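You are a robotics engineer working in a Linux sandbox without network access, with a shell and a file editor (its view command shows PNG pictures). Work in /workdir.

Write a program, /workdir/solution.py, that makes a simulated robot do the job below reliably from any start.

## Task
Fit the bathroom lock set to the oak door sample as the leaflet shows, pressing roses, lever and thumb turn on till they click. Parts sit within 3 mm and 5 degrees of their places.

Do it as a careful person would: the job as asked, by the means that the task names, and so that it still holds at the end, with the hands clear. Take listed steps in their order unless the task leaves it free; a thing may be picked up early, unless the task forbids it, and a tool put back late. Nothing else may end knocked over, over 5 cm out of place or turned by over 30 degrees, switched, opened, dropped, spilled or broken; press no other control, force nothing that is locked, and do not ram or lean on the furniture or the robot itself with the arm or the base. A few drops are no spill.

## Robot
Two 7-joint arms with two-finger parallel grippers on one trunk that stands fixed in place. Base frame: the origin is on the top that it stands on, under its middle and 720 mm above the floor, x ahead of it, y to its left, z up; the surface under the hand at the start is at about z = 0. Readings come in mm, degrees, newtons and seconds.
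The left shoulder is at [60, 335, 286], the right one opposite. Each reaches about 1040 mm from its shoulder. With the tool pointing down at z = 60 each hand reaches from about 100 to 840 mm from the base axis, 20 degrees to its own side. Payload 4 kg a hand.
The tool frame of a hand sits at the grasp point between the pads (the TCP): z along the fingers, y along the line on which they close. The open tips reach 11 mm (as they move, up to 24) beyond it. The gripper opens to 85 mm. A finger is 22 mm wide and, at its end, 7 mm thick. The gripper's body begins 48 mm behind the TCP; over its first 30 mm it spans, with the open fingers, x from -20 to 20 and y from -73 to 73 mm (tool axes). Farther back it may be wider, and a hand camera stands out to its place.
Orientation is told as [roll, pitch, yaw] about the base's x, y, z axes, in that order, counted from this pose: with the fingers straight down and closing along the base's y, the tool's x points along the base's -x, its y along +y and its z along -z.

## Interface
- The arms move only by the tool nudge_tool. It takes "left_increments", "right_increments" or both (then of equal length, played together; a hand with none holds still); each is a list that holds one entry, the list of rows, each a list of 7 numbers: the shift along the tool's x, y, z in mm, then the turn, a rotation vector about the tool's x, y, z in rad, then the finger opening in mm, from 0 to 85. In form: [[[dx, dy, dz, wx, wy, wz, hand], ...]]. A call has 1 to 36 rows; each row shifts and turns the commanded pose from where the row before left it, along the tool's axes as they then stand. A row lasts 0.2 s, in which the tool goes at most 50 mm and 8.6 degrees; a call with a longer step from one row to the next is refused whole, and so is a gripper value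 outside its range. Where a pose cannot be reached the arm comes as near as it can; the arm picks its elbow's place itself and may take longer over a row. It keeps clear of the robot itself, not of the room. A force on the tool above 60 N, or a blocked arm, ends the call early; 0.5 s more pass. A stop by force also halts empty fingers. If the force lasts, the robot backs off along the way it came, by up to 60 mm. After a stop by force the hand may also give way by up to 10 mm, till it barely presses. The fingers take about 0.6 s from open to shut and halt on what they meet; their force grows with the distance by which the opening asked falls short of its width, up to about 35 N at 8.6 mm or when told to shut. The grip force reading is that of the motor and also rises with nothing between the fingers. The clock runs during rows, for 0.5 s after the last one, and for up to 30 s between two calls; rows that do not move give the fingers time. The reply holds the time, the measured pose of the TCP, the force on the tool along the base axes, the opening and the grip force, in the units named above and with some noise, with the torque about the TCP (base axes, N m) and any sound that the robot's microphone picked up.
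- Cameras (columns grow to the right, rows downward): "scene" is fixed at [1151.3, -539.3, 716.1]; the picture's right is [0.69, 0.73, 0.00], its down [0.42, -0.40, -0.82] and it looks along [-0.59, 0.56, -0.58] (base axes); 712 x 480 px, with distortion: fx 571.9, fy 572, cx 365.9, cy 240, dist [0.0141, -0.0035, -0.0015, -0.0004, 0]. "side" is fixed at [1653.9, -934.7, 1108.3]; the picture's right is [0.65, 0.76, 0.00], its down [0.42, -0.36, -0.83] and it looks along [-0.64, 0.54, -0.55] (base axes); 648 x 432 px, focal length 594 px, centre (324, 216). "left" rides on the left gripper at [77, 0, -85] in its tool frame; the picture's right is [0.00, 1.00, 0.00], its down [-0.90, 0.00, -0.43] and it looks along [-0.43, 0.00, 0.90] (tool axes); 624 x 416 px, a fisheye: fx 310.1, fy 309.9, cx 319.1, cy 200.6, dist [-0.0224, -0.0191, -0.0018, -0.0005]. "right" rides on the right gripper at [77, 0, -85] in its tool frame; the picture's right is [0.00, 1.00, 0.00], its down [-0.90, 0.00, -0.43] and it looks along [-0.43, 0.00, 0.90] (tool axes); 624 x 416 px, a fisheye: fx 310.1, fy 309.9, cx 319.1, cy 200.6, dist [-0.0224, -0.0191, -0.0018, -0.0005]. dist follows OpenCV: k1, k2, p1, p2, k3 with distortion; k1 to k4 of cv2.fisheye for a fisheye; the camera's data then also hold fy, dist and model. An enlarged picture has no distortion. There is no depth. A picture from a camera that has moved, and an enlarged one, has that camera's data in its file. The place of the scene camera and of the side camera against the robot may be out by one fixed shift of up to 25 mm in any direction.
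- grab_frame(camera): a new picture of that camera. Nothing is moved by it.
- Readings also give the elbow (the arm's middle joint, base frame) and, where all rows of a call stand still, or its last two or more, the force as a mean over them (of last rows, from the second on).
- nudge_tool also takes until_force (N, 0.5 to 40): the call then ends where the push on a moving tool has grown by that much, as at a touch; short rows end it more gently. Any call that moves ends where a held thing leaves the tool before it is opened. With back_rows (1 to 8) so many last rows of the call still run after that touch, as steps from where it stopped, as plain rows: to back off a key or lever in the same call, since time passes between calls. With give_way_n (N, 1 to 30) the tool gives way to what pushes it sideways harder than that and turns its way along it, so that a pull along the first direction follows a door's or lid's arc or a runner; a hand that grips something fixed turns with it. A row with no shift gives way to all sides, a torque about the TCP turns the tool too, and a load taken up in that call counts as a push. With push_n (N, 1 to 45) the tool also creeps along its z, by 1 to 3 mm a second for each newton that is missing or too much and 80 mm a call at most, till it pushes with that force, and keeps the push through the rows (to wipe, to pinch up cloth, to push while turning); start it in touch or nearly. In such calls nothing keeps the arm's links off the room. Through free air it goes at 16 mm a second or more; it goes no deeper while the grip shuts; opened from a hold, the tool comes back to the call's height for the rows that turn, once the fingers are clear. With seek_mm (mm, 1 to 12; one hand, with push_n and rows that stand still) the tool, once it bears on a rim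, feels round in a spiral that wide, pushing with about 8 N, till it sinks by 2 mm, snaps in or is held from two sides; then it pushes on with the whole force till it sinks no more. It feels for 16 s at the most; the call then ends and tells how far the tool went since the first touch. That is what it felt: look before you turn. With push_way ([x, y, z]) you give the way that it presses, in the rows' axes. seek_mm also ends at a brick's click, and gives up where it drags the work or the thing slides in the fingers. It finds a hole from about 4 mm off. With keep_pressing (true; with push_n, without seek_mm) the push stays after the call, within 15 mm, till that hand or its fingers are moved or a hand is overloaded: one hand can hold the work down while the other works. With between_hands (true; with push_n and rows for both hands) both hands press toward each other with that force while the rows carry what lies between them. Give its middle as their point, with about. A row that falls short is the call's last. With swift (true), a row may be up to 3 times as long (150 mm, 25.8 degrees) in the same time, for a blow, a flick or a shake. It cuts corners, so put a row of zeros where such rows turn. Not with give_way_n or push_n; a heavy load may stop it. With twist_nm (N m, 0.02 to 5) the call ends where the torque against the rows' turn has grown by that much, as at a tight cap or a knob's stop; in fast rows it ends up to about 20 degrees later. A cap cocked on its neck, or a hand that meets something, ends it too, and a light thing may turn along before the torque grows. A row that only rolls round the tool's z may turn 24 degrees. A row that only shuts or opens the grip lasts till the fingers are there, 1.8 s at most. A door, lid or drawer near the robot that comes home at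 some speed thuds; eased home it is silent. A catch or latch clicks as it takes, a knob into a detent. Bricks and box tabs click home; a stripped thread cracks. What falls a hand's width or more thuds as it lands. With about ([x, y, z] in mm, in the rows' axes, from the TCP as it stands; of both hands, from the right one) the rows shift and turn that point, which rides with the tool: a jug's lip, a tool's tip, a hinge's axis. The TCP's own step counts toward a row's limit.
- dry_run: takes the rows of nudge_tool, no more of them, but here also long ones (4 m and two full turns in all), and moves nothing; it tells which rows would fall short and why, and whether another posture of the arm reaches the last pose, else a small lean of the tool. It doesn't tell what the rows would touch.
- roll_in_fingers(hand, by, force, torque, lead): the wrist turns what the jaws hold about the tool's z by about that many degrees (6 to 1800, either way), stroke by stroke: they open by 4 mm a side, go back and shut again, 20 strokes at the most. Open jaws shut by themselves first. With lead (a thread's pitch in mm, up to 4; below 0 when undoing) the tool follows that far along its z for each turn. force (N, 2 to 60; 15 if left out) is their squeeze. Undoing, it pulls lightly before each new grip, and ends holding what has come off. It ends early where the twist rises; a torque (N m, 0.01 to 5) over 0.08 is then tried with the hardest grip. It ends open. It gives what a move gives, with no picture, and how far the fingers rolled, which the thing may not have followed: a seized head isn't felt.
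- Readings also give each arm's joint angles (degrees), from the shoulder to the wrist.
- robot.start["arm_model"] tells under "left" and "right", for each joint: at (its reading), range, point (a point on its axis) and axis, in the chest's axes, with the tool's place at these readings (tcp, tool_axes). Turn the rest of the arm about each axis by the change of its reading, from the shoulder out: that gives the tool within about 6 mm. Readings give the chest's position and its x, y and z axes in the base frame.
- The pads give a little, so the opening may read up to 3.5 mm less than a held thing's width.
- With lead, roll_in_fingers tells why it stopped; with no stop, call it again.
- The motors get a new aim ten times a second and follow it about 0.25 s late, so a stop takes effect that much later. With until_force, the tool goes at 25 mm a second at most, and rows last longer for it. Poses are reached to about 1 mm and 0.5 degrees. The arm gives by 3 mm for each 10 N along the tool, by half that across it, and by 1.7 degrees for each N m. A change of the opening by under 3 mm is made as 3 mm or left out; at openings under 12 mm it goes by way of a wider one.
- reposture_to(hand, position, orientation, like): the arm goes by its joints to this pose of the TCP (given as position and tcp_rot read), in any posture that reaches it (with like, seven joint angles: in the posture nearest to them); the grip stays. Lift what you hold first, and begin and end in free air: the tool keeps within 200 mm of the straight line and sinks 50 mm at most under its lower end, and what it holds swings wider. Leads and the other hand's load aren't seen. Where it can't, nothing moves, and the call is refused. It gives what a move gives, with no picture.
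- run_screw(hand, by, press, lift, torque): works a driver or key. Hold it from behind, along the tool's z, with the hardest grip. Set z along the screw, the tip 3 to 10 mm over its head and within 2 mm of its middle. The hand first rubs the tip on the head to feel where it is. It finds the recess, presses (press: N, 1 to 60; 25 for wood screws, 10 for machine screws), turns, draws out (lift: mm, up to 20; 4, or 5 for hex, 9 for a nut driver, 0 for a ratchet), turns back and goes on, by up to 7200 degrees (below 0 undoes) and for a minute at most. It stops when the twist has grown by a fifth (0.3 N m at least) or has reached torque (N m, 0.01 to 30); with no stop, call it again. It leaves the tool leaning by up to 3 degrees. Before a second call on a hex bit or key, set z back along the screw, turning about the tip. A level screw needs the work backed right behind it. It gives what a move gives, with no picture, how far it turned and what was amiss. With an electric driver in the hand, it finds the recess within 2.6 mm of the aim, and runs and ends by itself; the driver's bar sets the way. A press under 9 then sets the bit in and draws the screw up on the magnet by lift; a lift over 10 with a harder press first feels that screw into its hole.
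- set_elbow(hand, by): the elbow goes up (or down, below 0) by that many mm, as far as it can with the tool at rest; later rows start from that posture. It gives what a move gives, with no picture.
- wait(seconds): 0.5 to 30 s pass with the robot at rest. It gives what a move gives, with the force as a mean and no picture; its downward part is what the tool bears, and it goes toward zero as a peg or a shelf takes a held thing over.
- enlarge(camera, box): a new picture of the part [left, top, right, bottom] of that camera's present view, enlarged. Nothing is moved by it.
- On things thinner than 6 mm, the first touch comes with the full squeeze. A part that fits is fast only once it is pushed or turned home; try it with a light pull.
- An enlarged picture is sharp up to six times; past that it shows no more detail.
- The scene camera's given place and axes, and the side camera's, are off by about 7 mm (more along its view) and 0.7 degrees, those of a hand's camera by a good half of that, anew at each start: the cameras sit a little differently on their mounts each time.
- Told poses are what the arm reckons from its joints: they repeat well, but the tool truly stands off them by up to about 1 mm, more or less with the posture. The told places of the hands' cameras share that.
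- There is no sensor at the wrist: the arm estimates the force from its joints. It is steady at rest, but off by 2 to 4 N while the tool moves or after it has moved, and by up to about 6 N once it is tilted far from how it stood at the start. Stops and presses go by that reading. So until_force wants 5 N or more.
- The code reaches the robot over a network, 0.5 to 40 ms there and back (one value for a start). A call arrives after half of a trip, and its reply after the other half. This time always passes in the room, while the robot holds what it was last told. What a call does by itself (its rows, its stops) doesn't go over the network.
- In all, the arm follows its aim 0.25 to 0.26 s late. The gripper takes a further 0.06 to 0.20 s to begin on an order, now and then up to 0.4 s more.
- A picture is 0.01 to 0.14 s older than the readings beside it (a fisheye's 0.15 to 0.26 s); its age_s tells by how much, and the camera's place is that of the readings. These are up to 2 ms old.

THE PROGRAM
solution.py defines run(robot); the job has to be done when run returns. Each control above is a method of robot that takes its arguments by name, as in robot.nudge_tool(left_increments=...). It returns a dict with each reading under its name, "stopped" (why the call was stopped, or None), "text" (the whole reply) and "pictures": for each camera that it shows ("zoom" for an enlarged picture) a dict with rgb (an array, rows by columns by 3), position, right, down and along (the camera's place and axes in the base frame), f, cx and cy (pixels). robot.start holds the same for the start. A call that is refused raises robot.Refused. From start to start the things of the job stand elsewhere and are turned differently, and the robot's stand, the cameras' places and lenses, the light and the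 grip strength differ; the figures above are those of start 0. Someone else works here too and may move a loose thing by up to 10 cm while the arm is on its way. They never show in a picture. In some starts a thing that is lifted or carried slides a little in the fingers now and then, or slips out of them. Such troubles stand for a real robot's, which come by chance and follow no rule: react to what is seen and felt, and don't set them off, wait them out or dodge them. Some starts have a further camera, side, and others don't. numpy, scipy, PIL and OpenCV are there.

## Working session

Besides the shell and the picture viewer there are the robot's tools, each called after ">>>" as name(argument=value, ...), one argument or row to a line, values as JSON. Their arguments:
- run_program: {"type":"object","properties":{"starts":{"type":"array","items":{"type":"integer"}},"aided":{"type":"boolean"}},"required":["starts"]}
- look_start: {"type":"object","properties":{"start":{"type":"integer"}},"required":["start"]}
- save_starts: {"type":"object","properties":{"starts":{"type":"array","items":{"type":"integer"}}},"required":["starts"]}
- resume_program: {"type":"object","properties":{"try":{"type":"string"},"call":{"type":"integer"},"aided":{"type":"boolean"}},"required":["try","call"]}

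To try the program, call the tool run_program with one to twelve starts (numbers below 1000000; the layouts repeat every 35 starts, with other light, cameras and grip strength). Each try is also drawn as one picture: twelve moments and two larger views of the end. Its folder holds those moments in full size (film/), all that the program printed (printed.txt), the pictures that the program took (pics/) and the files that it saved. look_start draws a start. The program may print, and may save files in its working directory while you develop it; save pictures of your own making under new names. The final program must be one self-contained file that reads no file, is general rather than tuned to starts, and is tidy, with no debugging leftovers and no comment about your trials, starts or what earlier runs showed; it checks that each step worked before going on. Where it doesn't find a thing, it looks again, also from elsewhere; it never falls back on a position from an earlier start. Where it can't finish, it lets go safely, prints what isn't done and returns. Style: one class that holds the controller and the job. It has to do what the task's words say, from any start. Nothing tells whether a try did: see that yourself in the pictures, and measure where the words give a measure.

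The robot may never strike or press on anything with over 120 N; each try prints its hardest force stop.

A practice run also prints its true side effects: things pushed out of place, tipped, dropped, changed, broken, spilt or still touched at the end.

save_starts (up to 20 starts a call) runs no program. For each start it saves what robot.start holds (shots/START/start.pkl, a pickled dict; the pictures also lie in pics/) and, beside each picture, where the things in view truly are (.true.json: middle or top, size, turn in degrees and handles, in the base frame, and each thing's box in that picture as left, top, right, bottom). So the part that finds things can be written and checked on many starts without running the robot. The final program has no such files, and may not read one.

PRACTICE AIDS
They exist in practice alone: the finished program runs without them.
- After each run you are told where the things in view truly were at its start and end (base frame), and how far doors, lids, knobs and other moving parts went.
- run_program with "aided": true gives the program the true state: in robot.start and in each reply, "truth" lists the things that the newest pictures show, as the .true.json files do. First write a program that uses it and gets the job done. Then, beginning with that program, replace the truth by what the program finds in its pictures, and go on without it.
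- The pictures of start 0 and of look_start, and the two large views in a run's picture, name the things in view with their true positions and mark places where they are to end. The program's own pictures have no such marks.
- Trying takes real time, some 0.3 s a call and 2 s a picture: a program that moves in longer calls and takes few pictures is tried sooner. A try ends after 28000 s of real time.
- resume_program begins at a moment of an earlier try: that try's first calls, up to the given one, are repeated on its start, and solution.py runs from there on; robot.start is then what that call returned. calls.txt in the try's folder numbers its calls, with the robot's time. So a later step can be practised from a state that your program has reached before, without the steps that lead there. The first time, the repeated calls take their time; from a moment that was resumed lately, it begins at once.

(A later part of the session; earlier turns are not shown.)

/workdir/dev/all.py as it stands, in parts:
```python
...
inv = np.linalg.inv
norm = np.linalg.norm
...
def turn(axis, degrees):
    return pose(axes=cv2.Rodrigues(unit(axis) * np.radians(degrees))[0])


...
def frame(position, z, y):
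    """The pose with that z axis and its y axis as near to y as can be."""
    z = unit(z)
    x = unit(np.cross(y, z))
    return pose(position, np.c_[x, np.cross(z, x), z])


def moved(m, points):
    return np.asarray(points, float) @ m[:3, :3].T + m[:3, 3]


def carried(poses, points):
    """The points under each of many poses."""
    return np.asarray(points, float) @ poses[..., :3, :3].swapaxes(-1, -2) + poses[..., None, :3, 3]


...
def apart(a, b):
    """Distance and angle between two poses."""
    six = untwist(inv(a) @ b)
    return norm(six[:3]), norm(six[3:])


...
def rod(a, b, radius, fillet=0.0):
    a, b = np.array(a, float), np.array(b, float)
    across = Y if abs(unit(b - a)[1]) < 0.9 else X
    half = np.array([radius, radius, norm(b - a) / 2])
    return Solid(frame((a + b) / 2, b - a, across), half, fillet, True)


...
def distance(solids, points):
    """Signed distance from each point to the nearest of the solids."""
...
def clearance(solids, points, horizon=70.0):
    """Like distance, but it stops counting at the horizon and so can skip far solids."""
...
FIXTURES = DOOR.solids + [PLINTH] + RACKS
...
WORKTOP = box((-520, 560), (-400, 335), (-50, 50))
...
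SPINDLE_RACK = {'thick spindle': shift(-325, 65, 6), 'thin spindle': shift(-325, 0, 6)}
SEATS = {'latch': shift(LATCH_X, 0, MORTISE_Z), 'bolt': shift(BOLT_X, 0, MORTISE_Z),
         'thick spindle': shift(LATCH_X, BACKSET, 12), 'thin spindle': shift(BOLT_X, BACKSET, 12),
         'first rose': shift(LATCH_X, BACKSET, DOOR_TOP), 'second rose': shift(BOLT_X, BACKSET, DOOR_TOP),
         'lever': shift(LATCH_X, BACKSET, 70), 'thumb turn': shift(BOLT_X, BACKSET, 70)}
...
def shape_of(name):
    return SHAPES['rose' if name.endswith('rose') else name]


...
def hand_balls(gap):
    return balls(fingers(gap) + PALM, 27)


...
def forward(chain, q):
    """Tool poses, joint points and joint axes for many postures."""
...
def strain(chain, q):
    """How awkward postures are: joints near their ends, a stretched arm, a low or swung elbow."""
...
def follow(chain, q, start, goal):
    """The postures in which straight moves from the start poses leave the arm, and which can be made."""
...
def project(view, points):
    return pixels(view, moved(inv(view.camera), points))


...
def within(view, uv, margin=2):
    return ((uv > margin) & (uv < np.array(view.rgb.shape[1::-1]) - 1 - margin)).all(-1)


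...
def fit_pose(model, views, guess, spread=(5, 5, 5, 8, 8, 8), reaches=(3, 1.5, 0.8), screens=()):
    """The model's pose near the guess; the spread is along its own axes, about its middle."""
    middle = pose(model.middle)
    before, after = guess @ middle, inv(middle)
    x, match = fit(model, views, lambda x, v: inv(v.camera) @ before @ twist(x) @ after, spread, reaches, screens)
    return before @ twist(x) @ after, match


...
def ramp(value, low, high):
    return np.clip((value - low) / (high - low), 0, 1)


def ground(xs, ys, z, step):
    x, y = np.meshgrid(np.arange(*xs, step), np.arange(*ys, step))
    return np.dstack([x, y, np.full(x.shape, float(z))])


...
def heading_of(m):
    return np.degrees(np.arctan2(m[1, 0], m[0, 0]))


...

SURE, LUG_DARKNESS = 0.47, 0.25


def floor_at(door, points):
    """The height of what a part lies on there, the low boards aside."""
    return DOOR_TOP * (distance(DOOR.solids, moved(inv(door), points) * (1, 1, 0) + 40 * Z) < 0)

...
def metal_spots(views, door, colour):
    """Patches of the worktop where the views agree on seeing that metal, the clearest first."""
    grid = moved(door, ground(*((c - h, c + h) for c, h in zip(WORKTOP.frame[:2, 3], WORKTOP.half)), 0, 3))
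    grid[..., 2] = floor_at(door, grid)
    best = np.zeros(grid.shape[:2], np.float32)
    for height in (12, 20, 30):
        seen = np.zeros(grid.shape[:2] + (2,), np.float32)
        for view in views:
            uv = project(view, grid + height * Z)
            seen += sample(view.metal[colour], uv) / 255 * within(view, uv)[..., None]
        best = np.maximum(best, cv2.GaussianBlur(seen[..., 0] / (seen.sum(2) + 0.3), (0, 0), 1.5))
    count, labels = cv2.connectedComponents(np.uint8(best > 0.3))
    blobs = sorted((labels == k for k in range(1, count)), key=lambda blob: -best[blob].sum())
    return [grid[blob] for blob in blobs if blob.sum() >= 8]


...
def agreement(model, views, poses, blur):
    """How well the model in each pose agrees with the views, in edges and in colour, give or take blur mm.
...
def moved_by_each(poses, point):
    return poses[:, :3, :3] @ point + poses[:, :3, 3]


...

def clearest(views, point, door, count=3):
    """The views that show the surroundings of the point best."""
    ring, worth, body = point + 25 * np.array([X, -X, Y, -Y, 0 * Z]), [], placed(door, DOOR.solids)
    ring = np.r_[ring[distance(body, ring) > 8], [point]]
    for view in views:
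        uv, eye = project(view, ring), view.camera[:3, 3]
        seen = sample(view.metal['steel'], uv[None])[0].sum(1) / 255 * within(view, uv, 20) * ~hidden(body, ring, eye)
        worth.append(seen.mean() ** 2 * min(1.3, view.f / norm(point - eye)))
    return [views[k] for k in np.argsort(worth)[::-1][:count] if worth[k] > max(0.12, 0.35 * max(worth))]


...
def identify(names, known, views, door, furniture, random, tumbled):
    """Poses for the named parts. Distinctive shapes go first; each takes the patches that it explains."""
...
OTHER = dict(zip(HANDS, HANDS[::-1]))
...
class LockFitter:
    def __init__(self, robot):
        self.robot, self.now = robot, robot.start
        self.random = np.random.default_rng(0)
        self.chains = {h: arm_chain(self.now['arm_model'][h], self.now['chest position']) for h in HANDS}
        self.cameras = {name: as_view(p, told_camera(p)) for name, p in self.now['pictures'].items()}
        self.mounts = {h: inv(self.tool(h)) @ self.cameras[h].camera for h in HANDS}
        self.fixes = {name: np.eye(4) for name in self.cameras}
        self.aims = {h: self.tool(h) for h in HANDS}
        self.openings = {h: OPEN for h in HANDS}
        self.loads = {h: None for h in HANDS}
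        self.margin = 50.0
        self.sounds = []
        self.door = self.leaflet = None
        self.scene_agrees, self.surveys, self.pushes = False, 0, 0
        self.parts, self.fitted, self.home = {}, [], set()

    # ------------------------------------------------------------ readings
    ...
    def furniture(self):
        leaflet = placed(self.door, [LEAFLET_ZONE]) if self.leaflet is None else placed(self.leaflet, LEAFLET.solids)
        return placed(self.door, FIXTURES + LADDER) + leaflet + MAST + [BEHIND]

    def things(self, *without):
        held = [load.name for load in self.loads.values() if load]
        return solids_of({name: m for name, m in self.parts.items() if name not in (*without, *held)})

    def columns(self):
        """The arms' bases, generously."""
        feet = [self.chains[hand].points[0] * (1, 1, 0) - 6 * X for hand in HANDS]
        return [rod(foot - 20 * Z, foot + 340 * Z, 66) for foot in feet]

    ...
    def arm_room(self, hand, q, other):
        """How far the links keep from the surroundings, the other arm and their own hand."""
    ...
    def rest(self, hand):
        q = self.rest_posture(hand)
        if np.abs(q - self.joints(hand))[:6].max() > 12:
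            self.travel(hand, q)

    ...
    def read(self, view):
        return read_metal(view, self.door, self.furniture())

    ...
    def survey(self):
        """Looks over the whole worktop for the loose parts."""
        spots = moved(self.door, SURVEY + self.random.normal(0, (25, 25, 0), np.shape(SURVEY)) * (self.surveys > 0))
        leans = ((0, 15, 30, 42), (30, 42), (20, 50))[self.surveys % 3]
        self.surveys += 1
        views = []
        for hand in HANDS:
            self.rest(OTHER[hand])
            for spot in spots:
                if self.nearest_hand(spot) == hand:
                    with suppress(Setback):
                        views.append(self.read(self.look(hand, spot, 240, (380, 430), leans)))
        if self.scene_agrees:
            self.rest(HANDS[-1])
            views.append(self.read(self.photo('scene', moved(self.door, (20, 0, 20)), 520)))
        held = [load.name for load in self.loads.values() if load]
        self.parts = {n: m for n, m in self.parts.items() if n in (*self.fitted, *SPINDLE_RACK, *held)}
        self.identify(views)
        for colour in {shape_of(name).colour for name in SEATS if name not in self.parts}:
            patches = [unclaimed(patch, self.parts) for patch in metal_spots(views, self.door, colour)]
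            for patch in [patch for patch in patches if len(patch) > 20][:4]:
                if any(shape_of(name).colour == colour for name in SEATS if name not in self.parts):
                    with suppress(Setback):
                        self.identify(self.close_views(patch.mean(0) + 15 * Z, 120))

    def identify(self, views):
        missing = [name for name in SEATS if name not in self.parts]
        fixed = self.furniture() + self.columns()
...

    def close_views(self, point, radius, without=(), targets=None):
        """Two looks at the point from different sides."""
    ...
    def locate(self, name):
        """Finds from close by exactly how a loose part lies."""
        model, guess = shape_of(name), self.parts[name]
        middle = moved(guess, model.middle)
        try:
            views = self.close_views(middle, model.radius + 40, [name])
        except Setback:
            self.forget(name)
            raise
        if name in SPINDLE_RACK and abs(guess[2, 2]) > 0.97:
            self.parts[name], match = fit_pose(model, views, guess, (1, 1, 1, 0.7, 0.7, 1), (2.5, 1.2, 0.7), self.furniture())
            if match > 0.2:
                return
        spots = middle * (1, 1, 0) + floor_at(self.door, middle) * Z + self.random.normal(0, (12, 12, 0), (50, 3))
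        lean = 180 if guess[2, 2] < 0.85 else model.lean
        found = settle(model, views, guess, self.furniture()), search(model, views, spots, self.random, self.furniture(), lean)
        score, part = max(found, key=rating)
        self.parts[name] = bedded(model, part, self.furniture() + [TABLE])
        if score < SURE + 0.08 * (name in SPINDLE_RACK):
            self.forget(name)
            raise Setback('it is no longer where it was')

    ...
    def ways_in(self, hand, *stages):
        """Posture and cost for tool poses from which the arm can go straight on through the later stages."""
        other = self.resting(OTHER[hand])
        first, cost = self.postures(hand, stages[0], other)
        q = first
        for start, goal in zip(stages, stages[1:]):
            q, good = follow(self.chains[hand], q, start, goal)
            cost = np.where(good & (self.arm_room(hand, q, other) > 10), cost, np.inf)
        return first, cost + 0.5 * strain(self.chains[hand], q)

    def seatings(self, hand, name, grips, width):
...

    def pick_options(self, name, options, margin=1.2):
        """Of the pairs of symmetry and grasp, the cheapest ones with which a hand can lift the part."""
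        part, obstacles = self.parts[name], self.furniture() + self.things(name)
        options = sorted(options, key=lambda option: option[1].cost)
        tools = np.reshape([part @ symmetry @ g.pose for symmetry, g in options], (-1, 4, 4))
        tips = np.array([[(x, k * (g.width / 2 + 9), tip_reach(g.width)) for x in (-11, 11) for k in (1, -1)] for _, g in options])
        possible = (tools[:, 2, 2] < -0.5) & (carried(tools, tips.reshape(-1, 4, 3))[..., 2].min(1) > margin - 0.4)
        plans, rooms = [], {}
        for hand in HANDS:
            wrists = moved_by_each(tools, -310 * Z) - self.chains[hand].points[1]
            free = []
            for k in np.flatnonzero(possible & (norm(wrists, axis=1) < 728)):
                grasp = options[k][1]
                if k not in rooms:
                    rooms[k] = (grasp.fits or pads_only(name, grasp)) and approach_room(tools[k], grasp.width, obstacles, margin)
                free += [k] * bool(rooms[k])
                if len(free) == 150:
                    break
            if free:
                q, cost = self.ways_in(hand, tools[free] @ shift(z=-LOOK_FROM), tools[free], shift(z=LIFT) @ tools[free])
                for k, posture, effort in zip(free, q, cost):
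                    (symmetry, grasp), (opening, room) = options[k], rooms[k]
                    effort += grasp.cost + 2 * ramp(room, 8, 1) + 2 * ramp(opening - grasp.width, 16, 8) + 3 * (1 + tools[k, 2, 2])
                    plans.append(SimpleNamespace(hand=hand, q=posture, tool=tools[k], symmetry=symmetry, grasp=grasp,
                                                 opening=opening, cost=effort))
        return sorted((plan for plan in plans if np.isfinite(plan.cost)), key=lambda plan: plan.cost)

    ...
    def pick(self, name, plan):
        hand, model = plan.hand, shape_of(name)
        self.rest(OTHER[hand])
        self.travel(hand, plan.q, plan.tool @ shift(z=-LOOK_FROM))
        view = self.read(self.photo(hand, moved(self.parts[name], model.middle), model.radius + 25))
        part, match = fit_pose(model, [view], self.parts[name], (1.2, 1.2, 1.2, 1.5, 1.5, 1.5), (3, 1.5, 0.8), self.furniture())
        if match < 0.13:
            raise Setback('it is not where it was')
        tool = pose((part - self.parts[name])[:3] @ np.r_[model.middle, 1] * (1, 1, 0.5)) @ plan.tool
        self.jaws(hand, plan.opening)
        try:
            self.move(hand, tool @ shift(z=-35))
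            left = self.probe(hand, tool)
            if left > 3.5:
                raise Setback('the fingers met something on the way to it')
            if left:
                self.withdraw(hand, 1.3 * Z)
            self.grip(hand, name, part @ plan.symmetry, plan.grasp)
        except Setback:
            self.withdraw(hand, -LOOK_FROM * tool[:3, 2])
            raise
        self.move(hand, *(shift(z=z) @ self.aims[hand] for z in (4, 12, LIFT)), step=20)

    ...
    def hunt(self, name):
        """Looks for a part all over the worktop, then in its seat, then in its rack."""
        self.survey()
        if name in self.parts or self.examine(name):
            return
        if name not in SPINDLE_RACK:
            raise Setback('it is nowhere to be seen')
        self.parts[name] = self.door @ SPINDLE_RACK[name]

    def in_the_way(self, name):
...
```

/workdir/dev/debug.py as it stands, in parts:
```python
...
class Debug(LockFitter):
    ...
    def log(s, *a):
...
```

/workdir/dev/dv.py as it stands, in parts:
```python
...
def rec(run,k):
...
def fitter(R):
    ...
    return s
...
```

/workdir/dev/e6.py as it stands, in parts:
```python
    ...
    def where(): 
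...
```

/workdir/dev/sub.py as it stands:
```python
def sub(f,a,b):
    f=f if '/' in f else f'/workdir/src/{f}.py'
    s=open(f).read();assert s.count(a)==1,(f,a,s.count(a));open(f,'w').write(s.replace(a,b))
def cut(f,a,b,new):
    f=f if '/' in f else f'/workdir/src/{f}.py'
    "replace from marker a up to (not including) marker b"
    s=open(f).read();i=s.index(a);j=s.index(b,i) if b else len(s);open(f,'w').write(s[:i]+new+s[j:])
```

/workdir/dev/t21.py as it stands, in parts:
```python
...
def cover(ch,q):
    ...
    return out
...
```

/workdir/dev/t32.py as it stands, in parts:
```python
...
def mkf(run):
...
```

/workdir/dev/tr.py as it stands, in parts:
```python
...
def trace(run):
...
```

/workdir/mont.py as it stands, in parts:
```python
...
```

```bash
cd /workdir; export OMP_NUM_THREADS=1 OPENBLAS_NUM_THREADS=1; cat > /tmp/e.py <<'EOF'
exec(open('/workdir/dev/sub.py').read())
sub('40_parts', """SURE, LUG_DARKNESS = 0.47, 0.25
""", """SURE, LUG_DARKNESS = 0.47, 0.25


def worktop_grid():
    return ground(*((c - h, c + h) for c, h in zip(WORKTOP.frame[:2, 3], WORKTOP.half)), 0, 3)
""")
sub('40_parts', """    grid = moved(door, ground(*((c - h, c + h) for c, h in zip(WORKTOP.frame[:2, 3], WORKTOP.half)), 0, 3))
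""", """    grid = moved(door, worktop_grid())
""")
sub('40_parts', """def clearest(views,""", """def standing(model, views, door, others, furniture):
    \"\"\"The best score and pose for a spindle on end, in a hole or not. It then mirrors the table, so its outline has to tell.\"\"\"
    feet = worktop_grid().reshape(-1, 3)
    for solid in sorted(FIXTURES, key=lambda s: s.frame[2, 3] + s.half[2]):
        feet[distance([solid], feet * (1, 1, 0) + solid.frame[2, 3] * Z) < 0, 2] = solid.frame[2, 3] + solid.half[2]
    for hole in (*SPINDLE_RACK.values(), *(SEATS[name] for name in SPINDLE_RACK)):
        feet[norm(feet[:, :2] - hole[:2, 3], axis=1) < 7, 2] = hole[2, 3]
    poses = np.tile(door, (len(feet), 1, 1))
    poses[:, :3, 3] = moved(door, feet)
    poses = poses[distance(others, moved_by_each(poses, 60 * Z)) > 10]
    total, count = np.zeros((2, len(poses)))
    for view in views:
        uv = project(view, carried(poses, [20 * Z, model.length * Z]))
        seen = within(view, uv).all(1)
        column, row = uv[seen].astype(int).T
        seen[seen] = (view.metal[model.colour][row, column].sum(2) > 128).all(0)
        if seen.any():
            total[seen] += agreement(model, [view], poses[seen], 2)
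            count += seen
    scores, found = total / (count + 0.3), []
    for _ in range(8):
        guess = poses[scores.argmax()]
        scores[norm((poses - guess)[:, :2, 3], axis=1) < 12] = 0
        facing = clearest(views, moved(guess, 30 * Z), door) or views
        for angle in (0, 30, 60):
            m, match = fit_pose(model, views, guess @ turn(Z, angle), (3, 3, 1, 0.7, 0.7, 12), (4, 2, 1, 0.7), furniture)
            found.append(((match + agreement(model, facing, m[None], 0.8)[0]) / 2, m))
    return max(found, key=rating)


def clearest(views,""")
sub('65_parts', """                        self.identify(self.close_views(patch.mean(0) + 15 * Z, 120))
""", """                        self.identify(self.close_views(patch.mean(0) + 15 * Z, 120))
        return views
""")
sub('65_parts', "(1, 1, 1, 0.7, 0.7, 1), (2.5, 1.2, 0.7), self.furniture())", "(1.5, 1.5, 1, 0.7, 0.7, 5), (3, 1.5, 0.7), self.furniture())")
sub('80_job', """then in its seat, then in its rack.\"\"\"
        self.survey()
""", """then in its seat, and for a spindle also on end or in its rack.\"\"\"
        views = self.survey()
""")
sub('80_job', """        self.parts[name] = self.door @ SPINDLE_RACK[name]
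""", """        score, part = standing(shape_of(name), views, self.door, self.things() + self.columns(), self.furniture())
        self.parts[name] = part if score > 0.36 else self.door @ SPINDLE_RACK[name]
""")
sub('70_handle', """        q = first
        for start, goal in zip(stages, stages[1:]):
            q, good = follow(self.chains[hand], q, start, goal)
            cost = np.where(good & (self.arm_room(hand, q, other) > 10), cost, np.inf)
        return first, cost + 0.5 * strain(self.chains[hand], q)
""", """        q, cover = first, hand_balls(40)
        for start, goal in zip(stages, stages[1:]):
            q, good = follow(self.chains[hand], q, start, goal)
            cost = np.where(good & (self.arm_room(hand, q, other) > 10), cost, np.inf)
        room = np.min([(clearance(other, carried(tools, cover[:, :3]), 80) - cover[:, 3]).min(1) for tools in stages], 0)
        return first, np.where(room > 0, cost + 0.5 * strain(self.chains[hand], q) + 2 * ramp(room, 25, 0), np.inf)
""")
EOF
python3 /tmp/e.py; sed -n '/^def clearance/,/^def /p;/^def hand_balls/,/^def /p' src/*.py; cat > dev/t33.py <<'EOF'
exec(open('/workdir/dev/dv.py').read())
import re
def go(run,a,b,names):
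    Rs=[rec(run,k) for k in range(a,b+1)];s=fitter(Rs[0]);views=[s.read(R.view) for R in Rs];t=time.time()
    for name in names:
        sc,m=standing(shape_of(name),views,s.door,s.things(name)+[rod((60,335,-20),(60,335,340),66),rod((60,-335,-20),(60,-335,340),66)],s.furniture())
        print(run,a,name[:5],'%.1fs'%(time.time()-t),'%.2f'%sc,moved(inv(s.door),m[:3,3]).round(1),'yaw %.0f'%((heading_of(m)+45)%90-45),flush=True)
    return m
if sys.argv[1]=='a':
  for a,b in ((34,40),(49,55),(64,70),(77,83),(88,94)):
    m=go('031_start31',a,b,['thick spindle'])
    Rs=[rec('031_start31',k) for k in (47,48)];s=fitter(Rs[0])
    m2,match=fit_pose(shape_of('thick spindle'),[R.view for R in Rs],m,(1.5,1.5,1,.7,.7,5),(3,1.5,.7),s.furniture());print('   close',match,moved(m2,40*Z),'yaw %.0f'%((heading_of(m2)+45)%90-45))
else:
  for run in sys.argv[2:]:
    L=open(f'runs/{run}/log.txt').read()
    for m in list(re.finditer(r'survey  v(\d+)-(\d+)',L))[:2]: go(run,int(m[1]),int(m[1])+6,['thick spindle','thin spindle'])
EOF
python3 dev/t33.py a & python3 dev/t33.py b 031_start19 031_start22 031_start28 031_start30 030_start23 030_start15; wait
```

```text
def clearance(solids, points, horizon=70.0):
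    """Like distance, but it stops counting at the horizon and so can skip far solids."""
    flat = np.reshape(points, (-1, 3))
    low, high = flat.min(0) - horizon, flat.max(0) + horizon
    near = [s for s in solids
            if (np.abs(s.frame[:3, 3] - (low + high) / 2) < np.abs(s.frame[:3, :3]) @ s.half + (high - low) / 2).all()]
    return np.minimum(distance(near, points), horizon)


def balls(solids, size):
def hand_balls(gap):
    return balls(fingers(gap) + PALM, 27)


@lru_cache
def hand_skin(gap):
031_start31 34 thick 8.5s 0.44 [-280.6   71.5    5.1] yaw -12
031_start19 10 thick 8.7s 0.45 [-325.6   65.3    6. ] yaw 1
031_start19 10 thin  15.7s 0.56 [-324.5    1.5    6.5] yaw -17
   close 0.37123191177148457 [199.23 122.21  46.02] yaw -16
031_start31 49 thick 8.2s 0.46 [-280.9   71.9    4.8] yaw -14
031_start22 10 thick 8.0s 0.48 [-324.6   65.9    5.5] yaw -45
   close 0.3682674596738083 [199.24 122.34  45.91] yaw -16
031_start31 64 thick 8.3s 0.45 [-280.1   71.5    4.9] yaw -9
031_start22 10 thin  15.1s 0.59 [-324.3    1.4    5.8] yaw 21
   close 0.3665463491682949 [199.25 122.35  45.95] yaw -15
031_start31 77 thick 8.1s 0.42 [-280.3   72.3    5.2] yaw -27
031_start28 10 thick 7.6s 0.37 [-324.6   65.1    6.6] yaw 1
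   close 0.37876970412569716 [199.26 122.27  46.04] yaw -16
031_start31 88 thick 7.7s 0.42 [-279.7   71.9    5.4] yaw -11
   close 0.364330792051473 [199.28 122.36  46.03] yaw -16
031_start28 10 thin  14.7s 0.60 [-324.5   -0.6    6.8] yaw -16
031_start28 50 thick 8.0s 0.34 [24.3 -7.3  0.3] yaw 1
031_start28 50 thin  15.1s 0.33 [-38.2  -9.4  -0.5] yaw -2
031_start30 10 thick 8.3s 0.47 [-325.5   65.1    5. ] yaw -0
031_start30 10 thin  15.5s 0.55 [-325.     0.1    5.6] yaw -11
031_start30 65 thick 8.8s 0.26 [265.6  55.1  12.5] yaw -0
031_start30 65 thin  16.3s 0.13 [146.2  79.4  -0.1] yaw -31
030_start23 10 thick 8.3s 0.42 [-326.1   63.8    5. ] yaw 1
030_start23 10 thin  15.4s 0.57 [-325.4   -0.4    5.2] yaw -16
030_start23 50 thick 8.2s 0.60 [311.  156.    0.8] yaw 1
030_start23 50 thin  15.0s 0.38 [270.3 155.5   0.7] yaw -19
030_start15 10 thick 8.4s 0.33 [-326.1   58.4    7.8] yaw 1
030_start15 10 thin  15.6s 0.46 [-321.3    0.2    6. ] yaw -17
030_start15 65 thick 7.6s 0.30 [-37.1  48.9  66.1] yaw -2
030_start15 65 thin  14.7s 0.22 [43.7 56.1 12. ] yaw 10
```

```bash
cd /workdir; export OMP_NUM_THREADS=1 OPENBLAS_NUM_THREADS=1; cat > /tmp/e.py <<'EOF'
exec(open('/workdir/dev/sub.py').read())
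sub('40_parts', """    poses = poses[distance(others, moved_by_each(poses, 60 * Z)) > 10]
""", """    poses = poses[distance(others, carried(poses, [15 * Z, 60 * Z])).min(1) > 12]
""")
sub('50_robot', """        self.parts, self.fitted, self.home = {}, [], set()
""", """        self.parts, self.fitted, self.home, self.picks = {}, [], set(), []
""")
sub('70_handle', """                    plans.append(SimpleNamespace(""", """                    effort += self.tried_before(name, tools[k])
                    plans.append(SimpleNamespace(""")
sub('70_handle', """    def pick_options(self""", """    def tried_before(self, name, tool):
        \"\"\"A cost for picking the part up once more in a way that has not got it fitted.\"\"\"
        gaps = [apart(tool, earlier) for picked, earlier in self.picks if picked == name]
        return sum(1.2 * ramp(turned, 25, 0) for off, turned in gaps if off < 20)

    def pick_options(self""")
sub('70_handle', """        hand, model = plan.hand, shape_of(name)
        self.rest(OTHER[hand])
""", """        hand, model = plan.hand, shape_of(name)
        self.picks.append((name, plan.tool))
        self.rest(OTHER[hand])
""")
EOF
python3 /tmp/e.py; grep -n '^def ramp' -A4 src/*.py; grep -n '^def apart' -A5 src/*.py; for st in 27 30 32 28 29 19; do echo "== $st"; grep -v 'feel\|slide_in\|REFUSED' runs/031_start$st/log.txt | grep -B5 -A7 'LOST\|!! grip\|slipped in' | grep -v 'check_load\|align\|spindle_top' | cut -c1-190; done | head -150
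```

```text
src/35_find.py:5:def ramp(value, low, high):
src/35_find.py-6-    return np.clip((value - low) / (high - low), 0, 1)
src/35_find.py-7-
src/35_find.py-8-
src/35_find.py-9-def ground(xs, ys, z, step):
src/10_geom.py:82:def apart(a, b):
src/10_geom.py-83-    """Distance and angle between two poses."""
src/10_geom.py-84-    six = untwist(inv(a) @ b)
src/10_geom.py-85-    return norm(six[:3]), norm(six[3:])
src/10_geom.py-86-
src/10_geom.py-87-
== 27
 444 c232  push bolt  left 0.3
 455 c239  push thin spindle  left -0.7
 455 c239 fit_part thin spindle v38-44 
 465 c245  locate first rose v45-46 sc0.86  err [ 0.9  1.7 -0.5] tilt 0/0 yaw 47
 465 c245  plan_pick first rose  left cost 0.7 lean 0 w52 open 70 fits True
 481 c253   !! grip left first rose the fingers did not get it
 482 c254  !! pick first rose the fingers did not get it
 496 c261  !! locate first rose it is no longer where it was
 532 c283  survey  v50-56 first r[ 99. 235.  10.] second [ 30. -56.   8.] lever[264.  71.  18.] thumb t[247. -95.  10.] ERR 3 3 7 3
 564 c289  locate first rose v57-58 sc0.93  err [1.1 1.3 1.3] tilt 21/21 yaw -13
 564 c289  plan_pick first rose  left cost 1.0 lean 18 w52 open 70 fits True
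 576 c296   grip left first rose  gap 52.1
 578 c297  pick first rose v59-59 m0.73
== 30
 312 c161  push bolt  left 0.1
 312 c161 fit_part bolt v27-33 
 319 c167  locate thick spindle v34-35 sc0.00  err [ 0.4  0.8 -0.4] tilt 1/0 yaw 1
 319 c167  plan_pick thick spindle  right cost 0.5 lean 1 w8 open 26 fits True
 333 c175   grip right thick spindle  gap 7.9
 335 c176     > LOST nudge_tool None the thick spindle has slipped out of the fingers
 335 c176  !! pick thick spindle the thick spindle has slipped out of the fingers
 345 c183  locate thick spindle v37-38 sc0.00  err [0.6 0.7 0.1] tilt 1/0 yaw 1
 345 c183  plan_pick thick spindle  right cost 0.5 lean 1 w8 open 26 fits True
 359 c191   grip right thick spindle  gap 7.9
 361 c192  pick thick spindle v39-39 m0.40
--
 616 c333      > nudge_tool snap | 18 (right hand): the force on the tool changed by as much as was asked
 618 c335  push first rose  left 0.5
 618 c335 fit_part first rose v51-59 
 626 c341  locate second rose v60-61 sc0.90  err [ 0.1 -0.8 -0.5] tilt 0/0 yaw -80
 626 c341  plan_pick second rose  right cost 0.2 lean 0 w52 open 70 fits True
 640 c349   !! grip right second rose the fingers did not get it
 641 c350  !! pick second rose the fingers did not get it
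 653 c357  !! locate second rose it is no longer where it was
 688 c379  survey  v65-71 second [ 102. -222.    8.] lever[313.  75.  28.] thumb t[201.  60.  23.] ERR 1 5 1
 724 c385  locate second rose v72-73 sc0.84  err [-0.1 -1.   1.6] tilt 21/21 yaw -16
 724 c385  plan_pick second rose  right cost 0.5 lean 21 w52 open 70 fits True
 737 c392   grip right second rose  gap 50.5
 739 c393     > LOST nudge_tool None the second rose has slipped out of the fingers
 739 c393  !! pick second rose the second rose has slipped out of the fingers
 752 c400  locate second rose v75-76 sc0.76  err [ 0.5 -1.3  1.4] tilt 21/21 yaw 14
 752 c400  plan_pick second rose  right cost 0.7 lean 21 w52 open 70 fits True
 767 c407   grip right second rose  gap 52.1
 769 c408  pick second rose v77-77 m0.65
 780 c414  find_lugs right v78-79 err [ 0.3 -0.5 -1. ] tilt 9/9 yaw 0
--
 857 c450  push second rose  left 0.7
 857 c450 fit_part second rose v60-83 
 871 c457  locate lever v84-85 sc0.75  err [1.4 1.2 0.4] tilt 93/93 yaw -9
 871 c457  plan_pick lever  left cost 3.4 lean 15 w19 open 37 fits False
 884 c464   grip left lever  gap 18.8
 886 c465     > LOST nudge_tool thud the lever has slipped out of the fingers
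 886 c465  !! pick lever the lever has slipped out of the fingers
 886 c466    > reposture_to  | stopped (left hand): the held thing left the tool
 894 c472  !! locate lever it is no longer where it was
 928 c494  survey  v89-95 lever[292. 144.  17.] thumb t[201.  61.  24.] ERR 7 1
 948 c501  locate lever v96-97 sc0.83  err [1.8 0.6 0.5] tilt 93/93 yaw 7
 948 c501  plan_pick lever  left cost 3.7 lean 10 w21 open 39 fits False
 965 c509   grip left lever  gap 20.5
== 32
  90 c55  survey  v10-16 thick s[-325.   65.   46.] thin sp[-325.   -0.   42.] bolt[-100. -189.   11.] first r[  61. -116.    9.] second [ 99. 167.  11.] latch[-150.  224.   11.] lever[357. 
  90 c55 get_bearings  v0-16 door [429.9  50.5   0.5] 0.1 scene True leaflet True
 122 c61  locate latch v17-18 sc0.69  err [-1.1  0.5 -0.2] tilt 4/4 yaw 0
 122 c61  plan_pick latch  left cost 5.0 lean 14 w20 open 38 fits True
 138 c68   grip left latch  gap 20.0
 140 c69     > LOST nudge_tool None the latch has slipped out of the fingers
 140 c69  !! pick latch the latch has slipped out of the fingers
 151 c76  locate latch v20-21 sc0.67  err [-1.9  0.7 -0.1] tilt 4/4 yaw 0
 151 c76  plan_pick latch  right cost 1.8 lean 20 w20 open 38 fits False
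 170 c85   grip right latch  gap 20.0
 172 c86  pick latch v22-22 m0.17
 180 c91  put_down right  
 189 c97  locate latch v23-24 sc0.78  err [ 0.3  0.1 -0.2] tilt 4/4 yaw 0
--
 346 c176 fit_part bolt v30-36 
 354 c182  locate thick spindle v37-38 sc0.00  err [-0.9  0.1 -0.3] tilt 0/0 yaw 0
 354 c182  plan_pick thick spindle  right cost 0.5 lean 0 w8 open 26 fits True
 369 c190   grip right thick spindle  gap 8.1
 371 c191  pick thick spindle v39-39 m0.38
 373 c192     > LOST reposture_to thud the thick spindle has slipped out of the fingers
 373 c192  !! insert right the thick spindle has slipped out of the fingers
 403 c214  survey  v40-46 thin sp[-325.   -0.   42.] first r[ 99. 166.   7.] second [  62. -117.   10.] lever[355.  -1.  21.] thumb t[284. -80.  10.] thick s[-183.   95.   10.] ERR 1 1 3 5 1
 438 c220  locate thick spindle v47-48 sc0.72  err [-1.3 -0.7  0.8] tilt 90/90 yaw 0
 438 c220  plan_pick thick spindle  right cost 1.3 lean 1 w8 open 26 fits False
 457 c229   grip right thick spindle  gap 8.1
 459 c230  pick thick spindle v49-49 m0.45
--
 643 c329 fit_part thin spindle v56-62 
 652 c335  locate first rose v63-64 sc0.91  err [-0.8  0.1 -0.5] tilt 0/0 yaw -15
 652 c335  plan_pick first rose  left cost 0.6 lean 0 w52 open 70 fits True
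 668 c343   grip left first rose  gap 52.0
 670 c344  pick first rose v65-65 m0.68
 670 c345     > LOST reposture_to None the first rose has slipped out of the fingers
 670 c345  !! put_down left the first rose has slipped out of the fingers
 677 c351  locate first rose v66-67 sc0.89  err [-0.6  0.3  1.3] tilt 21/21 yaw -13
 677 c351  plan_pick first rose  left cost 4.1 lean 21 w52 open 70 fits False
 696 c358   grip left first rose  gap 52.0
 698 c359  pick first rose v68-68 m0.66
 708 c365  find_lugs left v69-70 err [-0.6 -0.7 -0.1] tilt 18/18 yaw 0
--
 773 c396  push first rose  left 0.1
 773 c396 fit_part first rose v63-74 
 785 c403  locate second rose v75-76 sc0.85  err [ 1.2  0.6 -0.5] tilt 0/0 yaw 69
 785 c403  plan_pick second rose  right cost 0.2 lean 0 w52 open 70 fits True
 798 c410   grip right second rose  gap 51.2
 800 c411     > LOST nudge_tool None the second rose has slipped out of the fingers
 800 c411  !! pick second rose the second rose has slipped out of the fingers
 812 c418  locate second rose v78-79 sc0.79  err [0.7 0.6 0.3] tilt 20/21 yaw -7
 812 c418  plan_pick second rose  left cost 0.6 lean 20 w52 open 70 fits True
 830 c426   grip left second rose  gap 51.6
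 832 c427  pick second rose v80-80 m0.66
 844 c436  find_lugs left v81-82 err [-0.4 -0.4  0.5] tilt 7/7 yaw 0
== 28
 455 c239 fit_part thin spindle v40-46 
 464 c245  locate first rose v47-48 sc0.95  err [-0.6 -1.  -0.4] tilt 1/0 yaw -84
 464 c245  plan_pick first rose  right cost 0.9 lean 10 w52 open 70 fits True
 477 c252   grip right first rose  gap 51.6
 479 c253  pick first rose v49-49 m0.74
 482 c254     > LOST reposture_to thud the first rose has slipped out of the fingers
 482 c254  !! find_lugs right the first rose has slipped out of the fingers
 516 c276  survey  v50-56 first r[ 230. -174.    8.] second [-31. -48.   8.] lever[  0. -45.  12.] thumb t[355. 116.  13.] ERR 1 2 3 1
 543 c283  locate first rose v57-58 sc0.87  err [-0.7 -0.5  0.6] tilt 20/21 yaw 8
 543 c283  plan_pick first rose  right cost 2.0 lean 16 w52 open 70 fits True
 559 c290   grip right first rose  gap 51.6
 561 c291  pick first rose v59-59 m0.73
 564 c292     > LOST reposture_to thud the first rose has slipped out of the fingers
 564 c292  !! find_lugs right the first rose has slipped out of the fingers
 578 c299  locate first rose v60-61 sc0.84  err [-0.3 -1.1  0.2] tilt 21/21 yaw -58
 578 c299  plan_pick first rose  left cost 0.7 lean 21 w52 open 70 fits True
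 599 c307   grip left first rose  gap 51.9
 601 c308  pick first rose v62-62 m0.57
 613 c317  find_lugs left v63-64 err [ 0.3 -0.3 -0.4] tilt 12/12 yaw 0
--
 760 c393 fit_part second rose v69-77 
 771 c400  locate lever v78-79 sc0.69  err [ 2.  -0.5  2.4] tilt 93/93 yaw -2
 771 c400  plan_pick lever  left cost 1.0 lean 3 w19 open 37 fits False
 785 c407   grip left lever  gap 18.9
 787 c408  pick lever v80-80 m0.53
 794 c411     > LOST reposture_to thud the lever has slipped out of the fingers
 794 c411  !! hand_over left the lever has slipped out of the fingers
 859 c447  survey  v81-91 thumb t[355. 115.  14.] lever[ 234. -294.   13.] ERR 2 4
 868 c453  locate lever v92-93 sc0.66  err [-0.1  0.6  3.4] tilt 96/93 yaw 26
 868 c453  plan_pick lever  right cost 0.6 lean 4 w19 open 37 fits False
 879 c460   grip right lever  gap 18.9
 881 c461  pick lever v94-94 m0.34
== 29
 602 c309  insert right v55-58 
 602 c309 fit_part first rose v47-58 
 616 c317  locate second rose v59-60 sc0.81  err [-0.1  0.6 -0.4] tilt 0/0 yaw 8
```

```bash
cd /workdir; export OMP_NUM_THREADS=1 OPENBLAS_NUM_THREADS=1; python3 dev/tr.py 031_start28 left 407 414 | cut -c1-170; python3 dev/tr.py 031_start32 left 340 347 | cut -c1-170; cat > dev/t34.py <<'EOF'
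# where loads are carried: extent of the TCP path while something is held
exec(open('/workdir/dev/t32.py').read().split("if __name__")[0])
for d in sorted(glob.glob('/workdir/runs/'+sys.argv[1]+'_start*')):
    run=d.split('/')[-1];s=mkf(run);prev=None;P=[];V=[]
    for e in trace(run):
        r=e['r']
        if 'left_position' not in r: continue
        if e['control']=='reposture_to' and prev:
            h=e['k']['hand']
            if prev[h+'_grasp_force']>20 and prev[h+'_finger_gap']>3:
                T=forward(s.chains[h],np.linspace(prev[h+'_joint angles'],r[h+'_joint angles'],15))[0][:,:3,3]
                P.append(moved(inv(s.door),T));V.append(norm(np.diff(T,axis=0),axis=1).sum()/(r['t']-prev['t']))
        prev=r
    P=np.concatenate(P);print(run,P.min(0).round(),P.max(0).round(),'speed max %.0f median %.0f'%(max(V),np.median(V)))
EOF
python3 dev/t34.py 031;python3 dev/t34.py 030
```

```text
407 nudge_ l 785 [499.2  10.5  31.8] [ 2.6 -2.  72.5] gap 18.9 gf 56.6 F [-0.7  0.3  1.4]  
408 nudge_ l 787 [499.6  10.6 131.9] [ 2.5 -2.  72.5] gap 18.3 gf 56.4 F [ 0.1 -0.6 -3.5]  
409 nudge_ r 788 [499.9  10.6 131. ] [ 2.5 -2.  72.5] gap 18.3 gf 57.2 F [ 0.2 -0.7 -3.3]  
410 repost l 792 [736.8  34.5 236.5] [-46.5 -21.   58. ] gap 18.3 gf 56.6 F [ 1.3  1.3 -0.9]  
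412 repost l 798 [592.7 225.9 359.6] [-42.4  -7.8  96.2] gap 0.0 gf 45.8 F [0.7 0.2 0.4]  
413 repost l 801 [228.2 328.5 404.7] [ -0.2   0.1 141.1] gap 0.0 gf 45.5 F [ 0.4  0.4 -1.3]  
414 repost l 803 [235.6 234.8 333.6] [ 13.7  -0.2 142.9] gap 0.0 gf 45.7 F [1.2 1.3 0.7]  
340 nudge_ l 663 [527.9 217.1 130.5] [   0.    -0.2 -115.2] gap 69.9 gf 0.0 F [ 0.3  0.2 -0.9]  
341 nudge_ l 664 [528.4 217.8  66.3] [   0.    -0.2 -115.1] gap 69.9 gf 0.2 F [1.6 0.5 0.1]  
342 nudge_ l 666 [528.4 217.3  31. ] [   0.    -0.2 -115.1] gap 69.9 gf 0.0 F [1.2 0.  0.1]  
343 nudge_ l 668 [528.4 217.6  31.1] [   0.1    0.2 -115.1] gap 52.0 gf 48.5 F [ 1.1  0.6 -0.3]  
344 nudge_ l 670 [528.5 217.6 132.1] [   0.1    0.2 -115.1] gap 42.0 gf 1.8 F [ 1.4  0.6 -0.2]  
346 repost l 672 [517.6 217.4 198.8] [   2.6   -0.4 -130.4] gap 0.0 gf 33.4 F [ 1.8  1.2 -1.2]  
347 wait  673 [517.6 217.4 198.7] [   2.6   -0.4 -130.4] gap 0.0 gf 32.9 F [ 1.   1.2 -0.9]  
031_start19 [-326. -261.   33.] [445. 280. 404.] speed max 141 median 74
031_start22 [-325.  -86.  114.] [409. 220. 242.] speed max 159 median 57
031_start24 [-325. -243.  117.] [424. 161. 270.] speed max 117 median 66
031_start26 [-385. -270.  115.] [323. 166. 270.] speed max 148 median 58
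031_start27 [-325. -278.  114.] [270. 229. 299.] speed max 135 median 47
031_start28 [-326. -378.  102.] [367. 175. 419.] speed max 135 median 70
031_start29 [-326. -379.   31.] [434. 124. 404.] speed max 142 median 64
031_start30 [-325. -379.   31.] [355. 139. 404.] speed max 154 median 73
031_start31 [-323. -378.  117.] [ 40.  88. 404.] speed max 118 median 60
031_start32 [-326. -380.   30.] [428. 236. 404.] speed max 183 median 77
030_start10 [-325. -262.  117.] [372. 159. 358.] speed max 147 median 68
030_start13 [-325. -233.  117.] [295. 199. 311.] speed max 160 median 73
030_start15 [-325. -232.  116.] [310. 155. 320.] speed max 160 median 63
030_start16 [-324. -298.  117.] [369. 235. 281.] speed max 165 median 58
030_start17 [-325. -243.  114.] [282. 176. 303.] speed max 130 median 59
030_start18 [-325. -229.  117.] [445. 191. 338.] speed max 140 median 75
030_start20 [-324. -378.  113.] [402.  83. 404.] speed max 128 median 68
030_start21 [-326. -264.   33.] [324. 250. 405.] speed max 135 median 61
030_start23 [-325. -379.  117.] [479. 215. 405.] speed max 146 median 69
030_start25 [-327. -255.  118.] [409. 203. 310.] speed max 141 median 47
```

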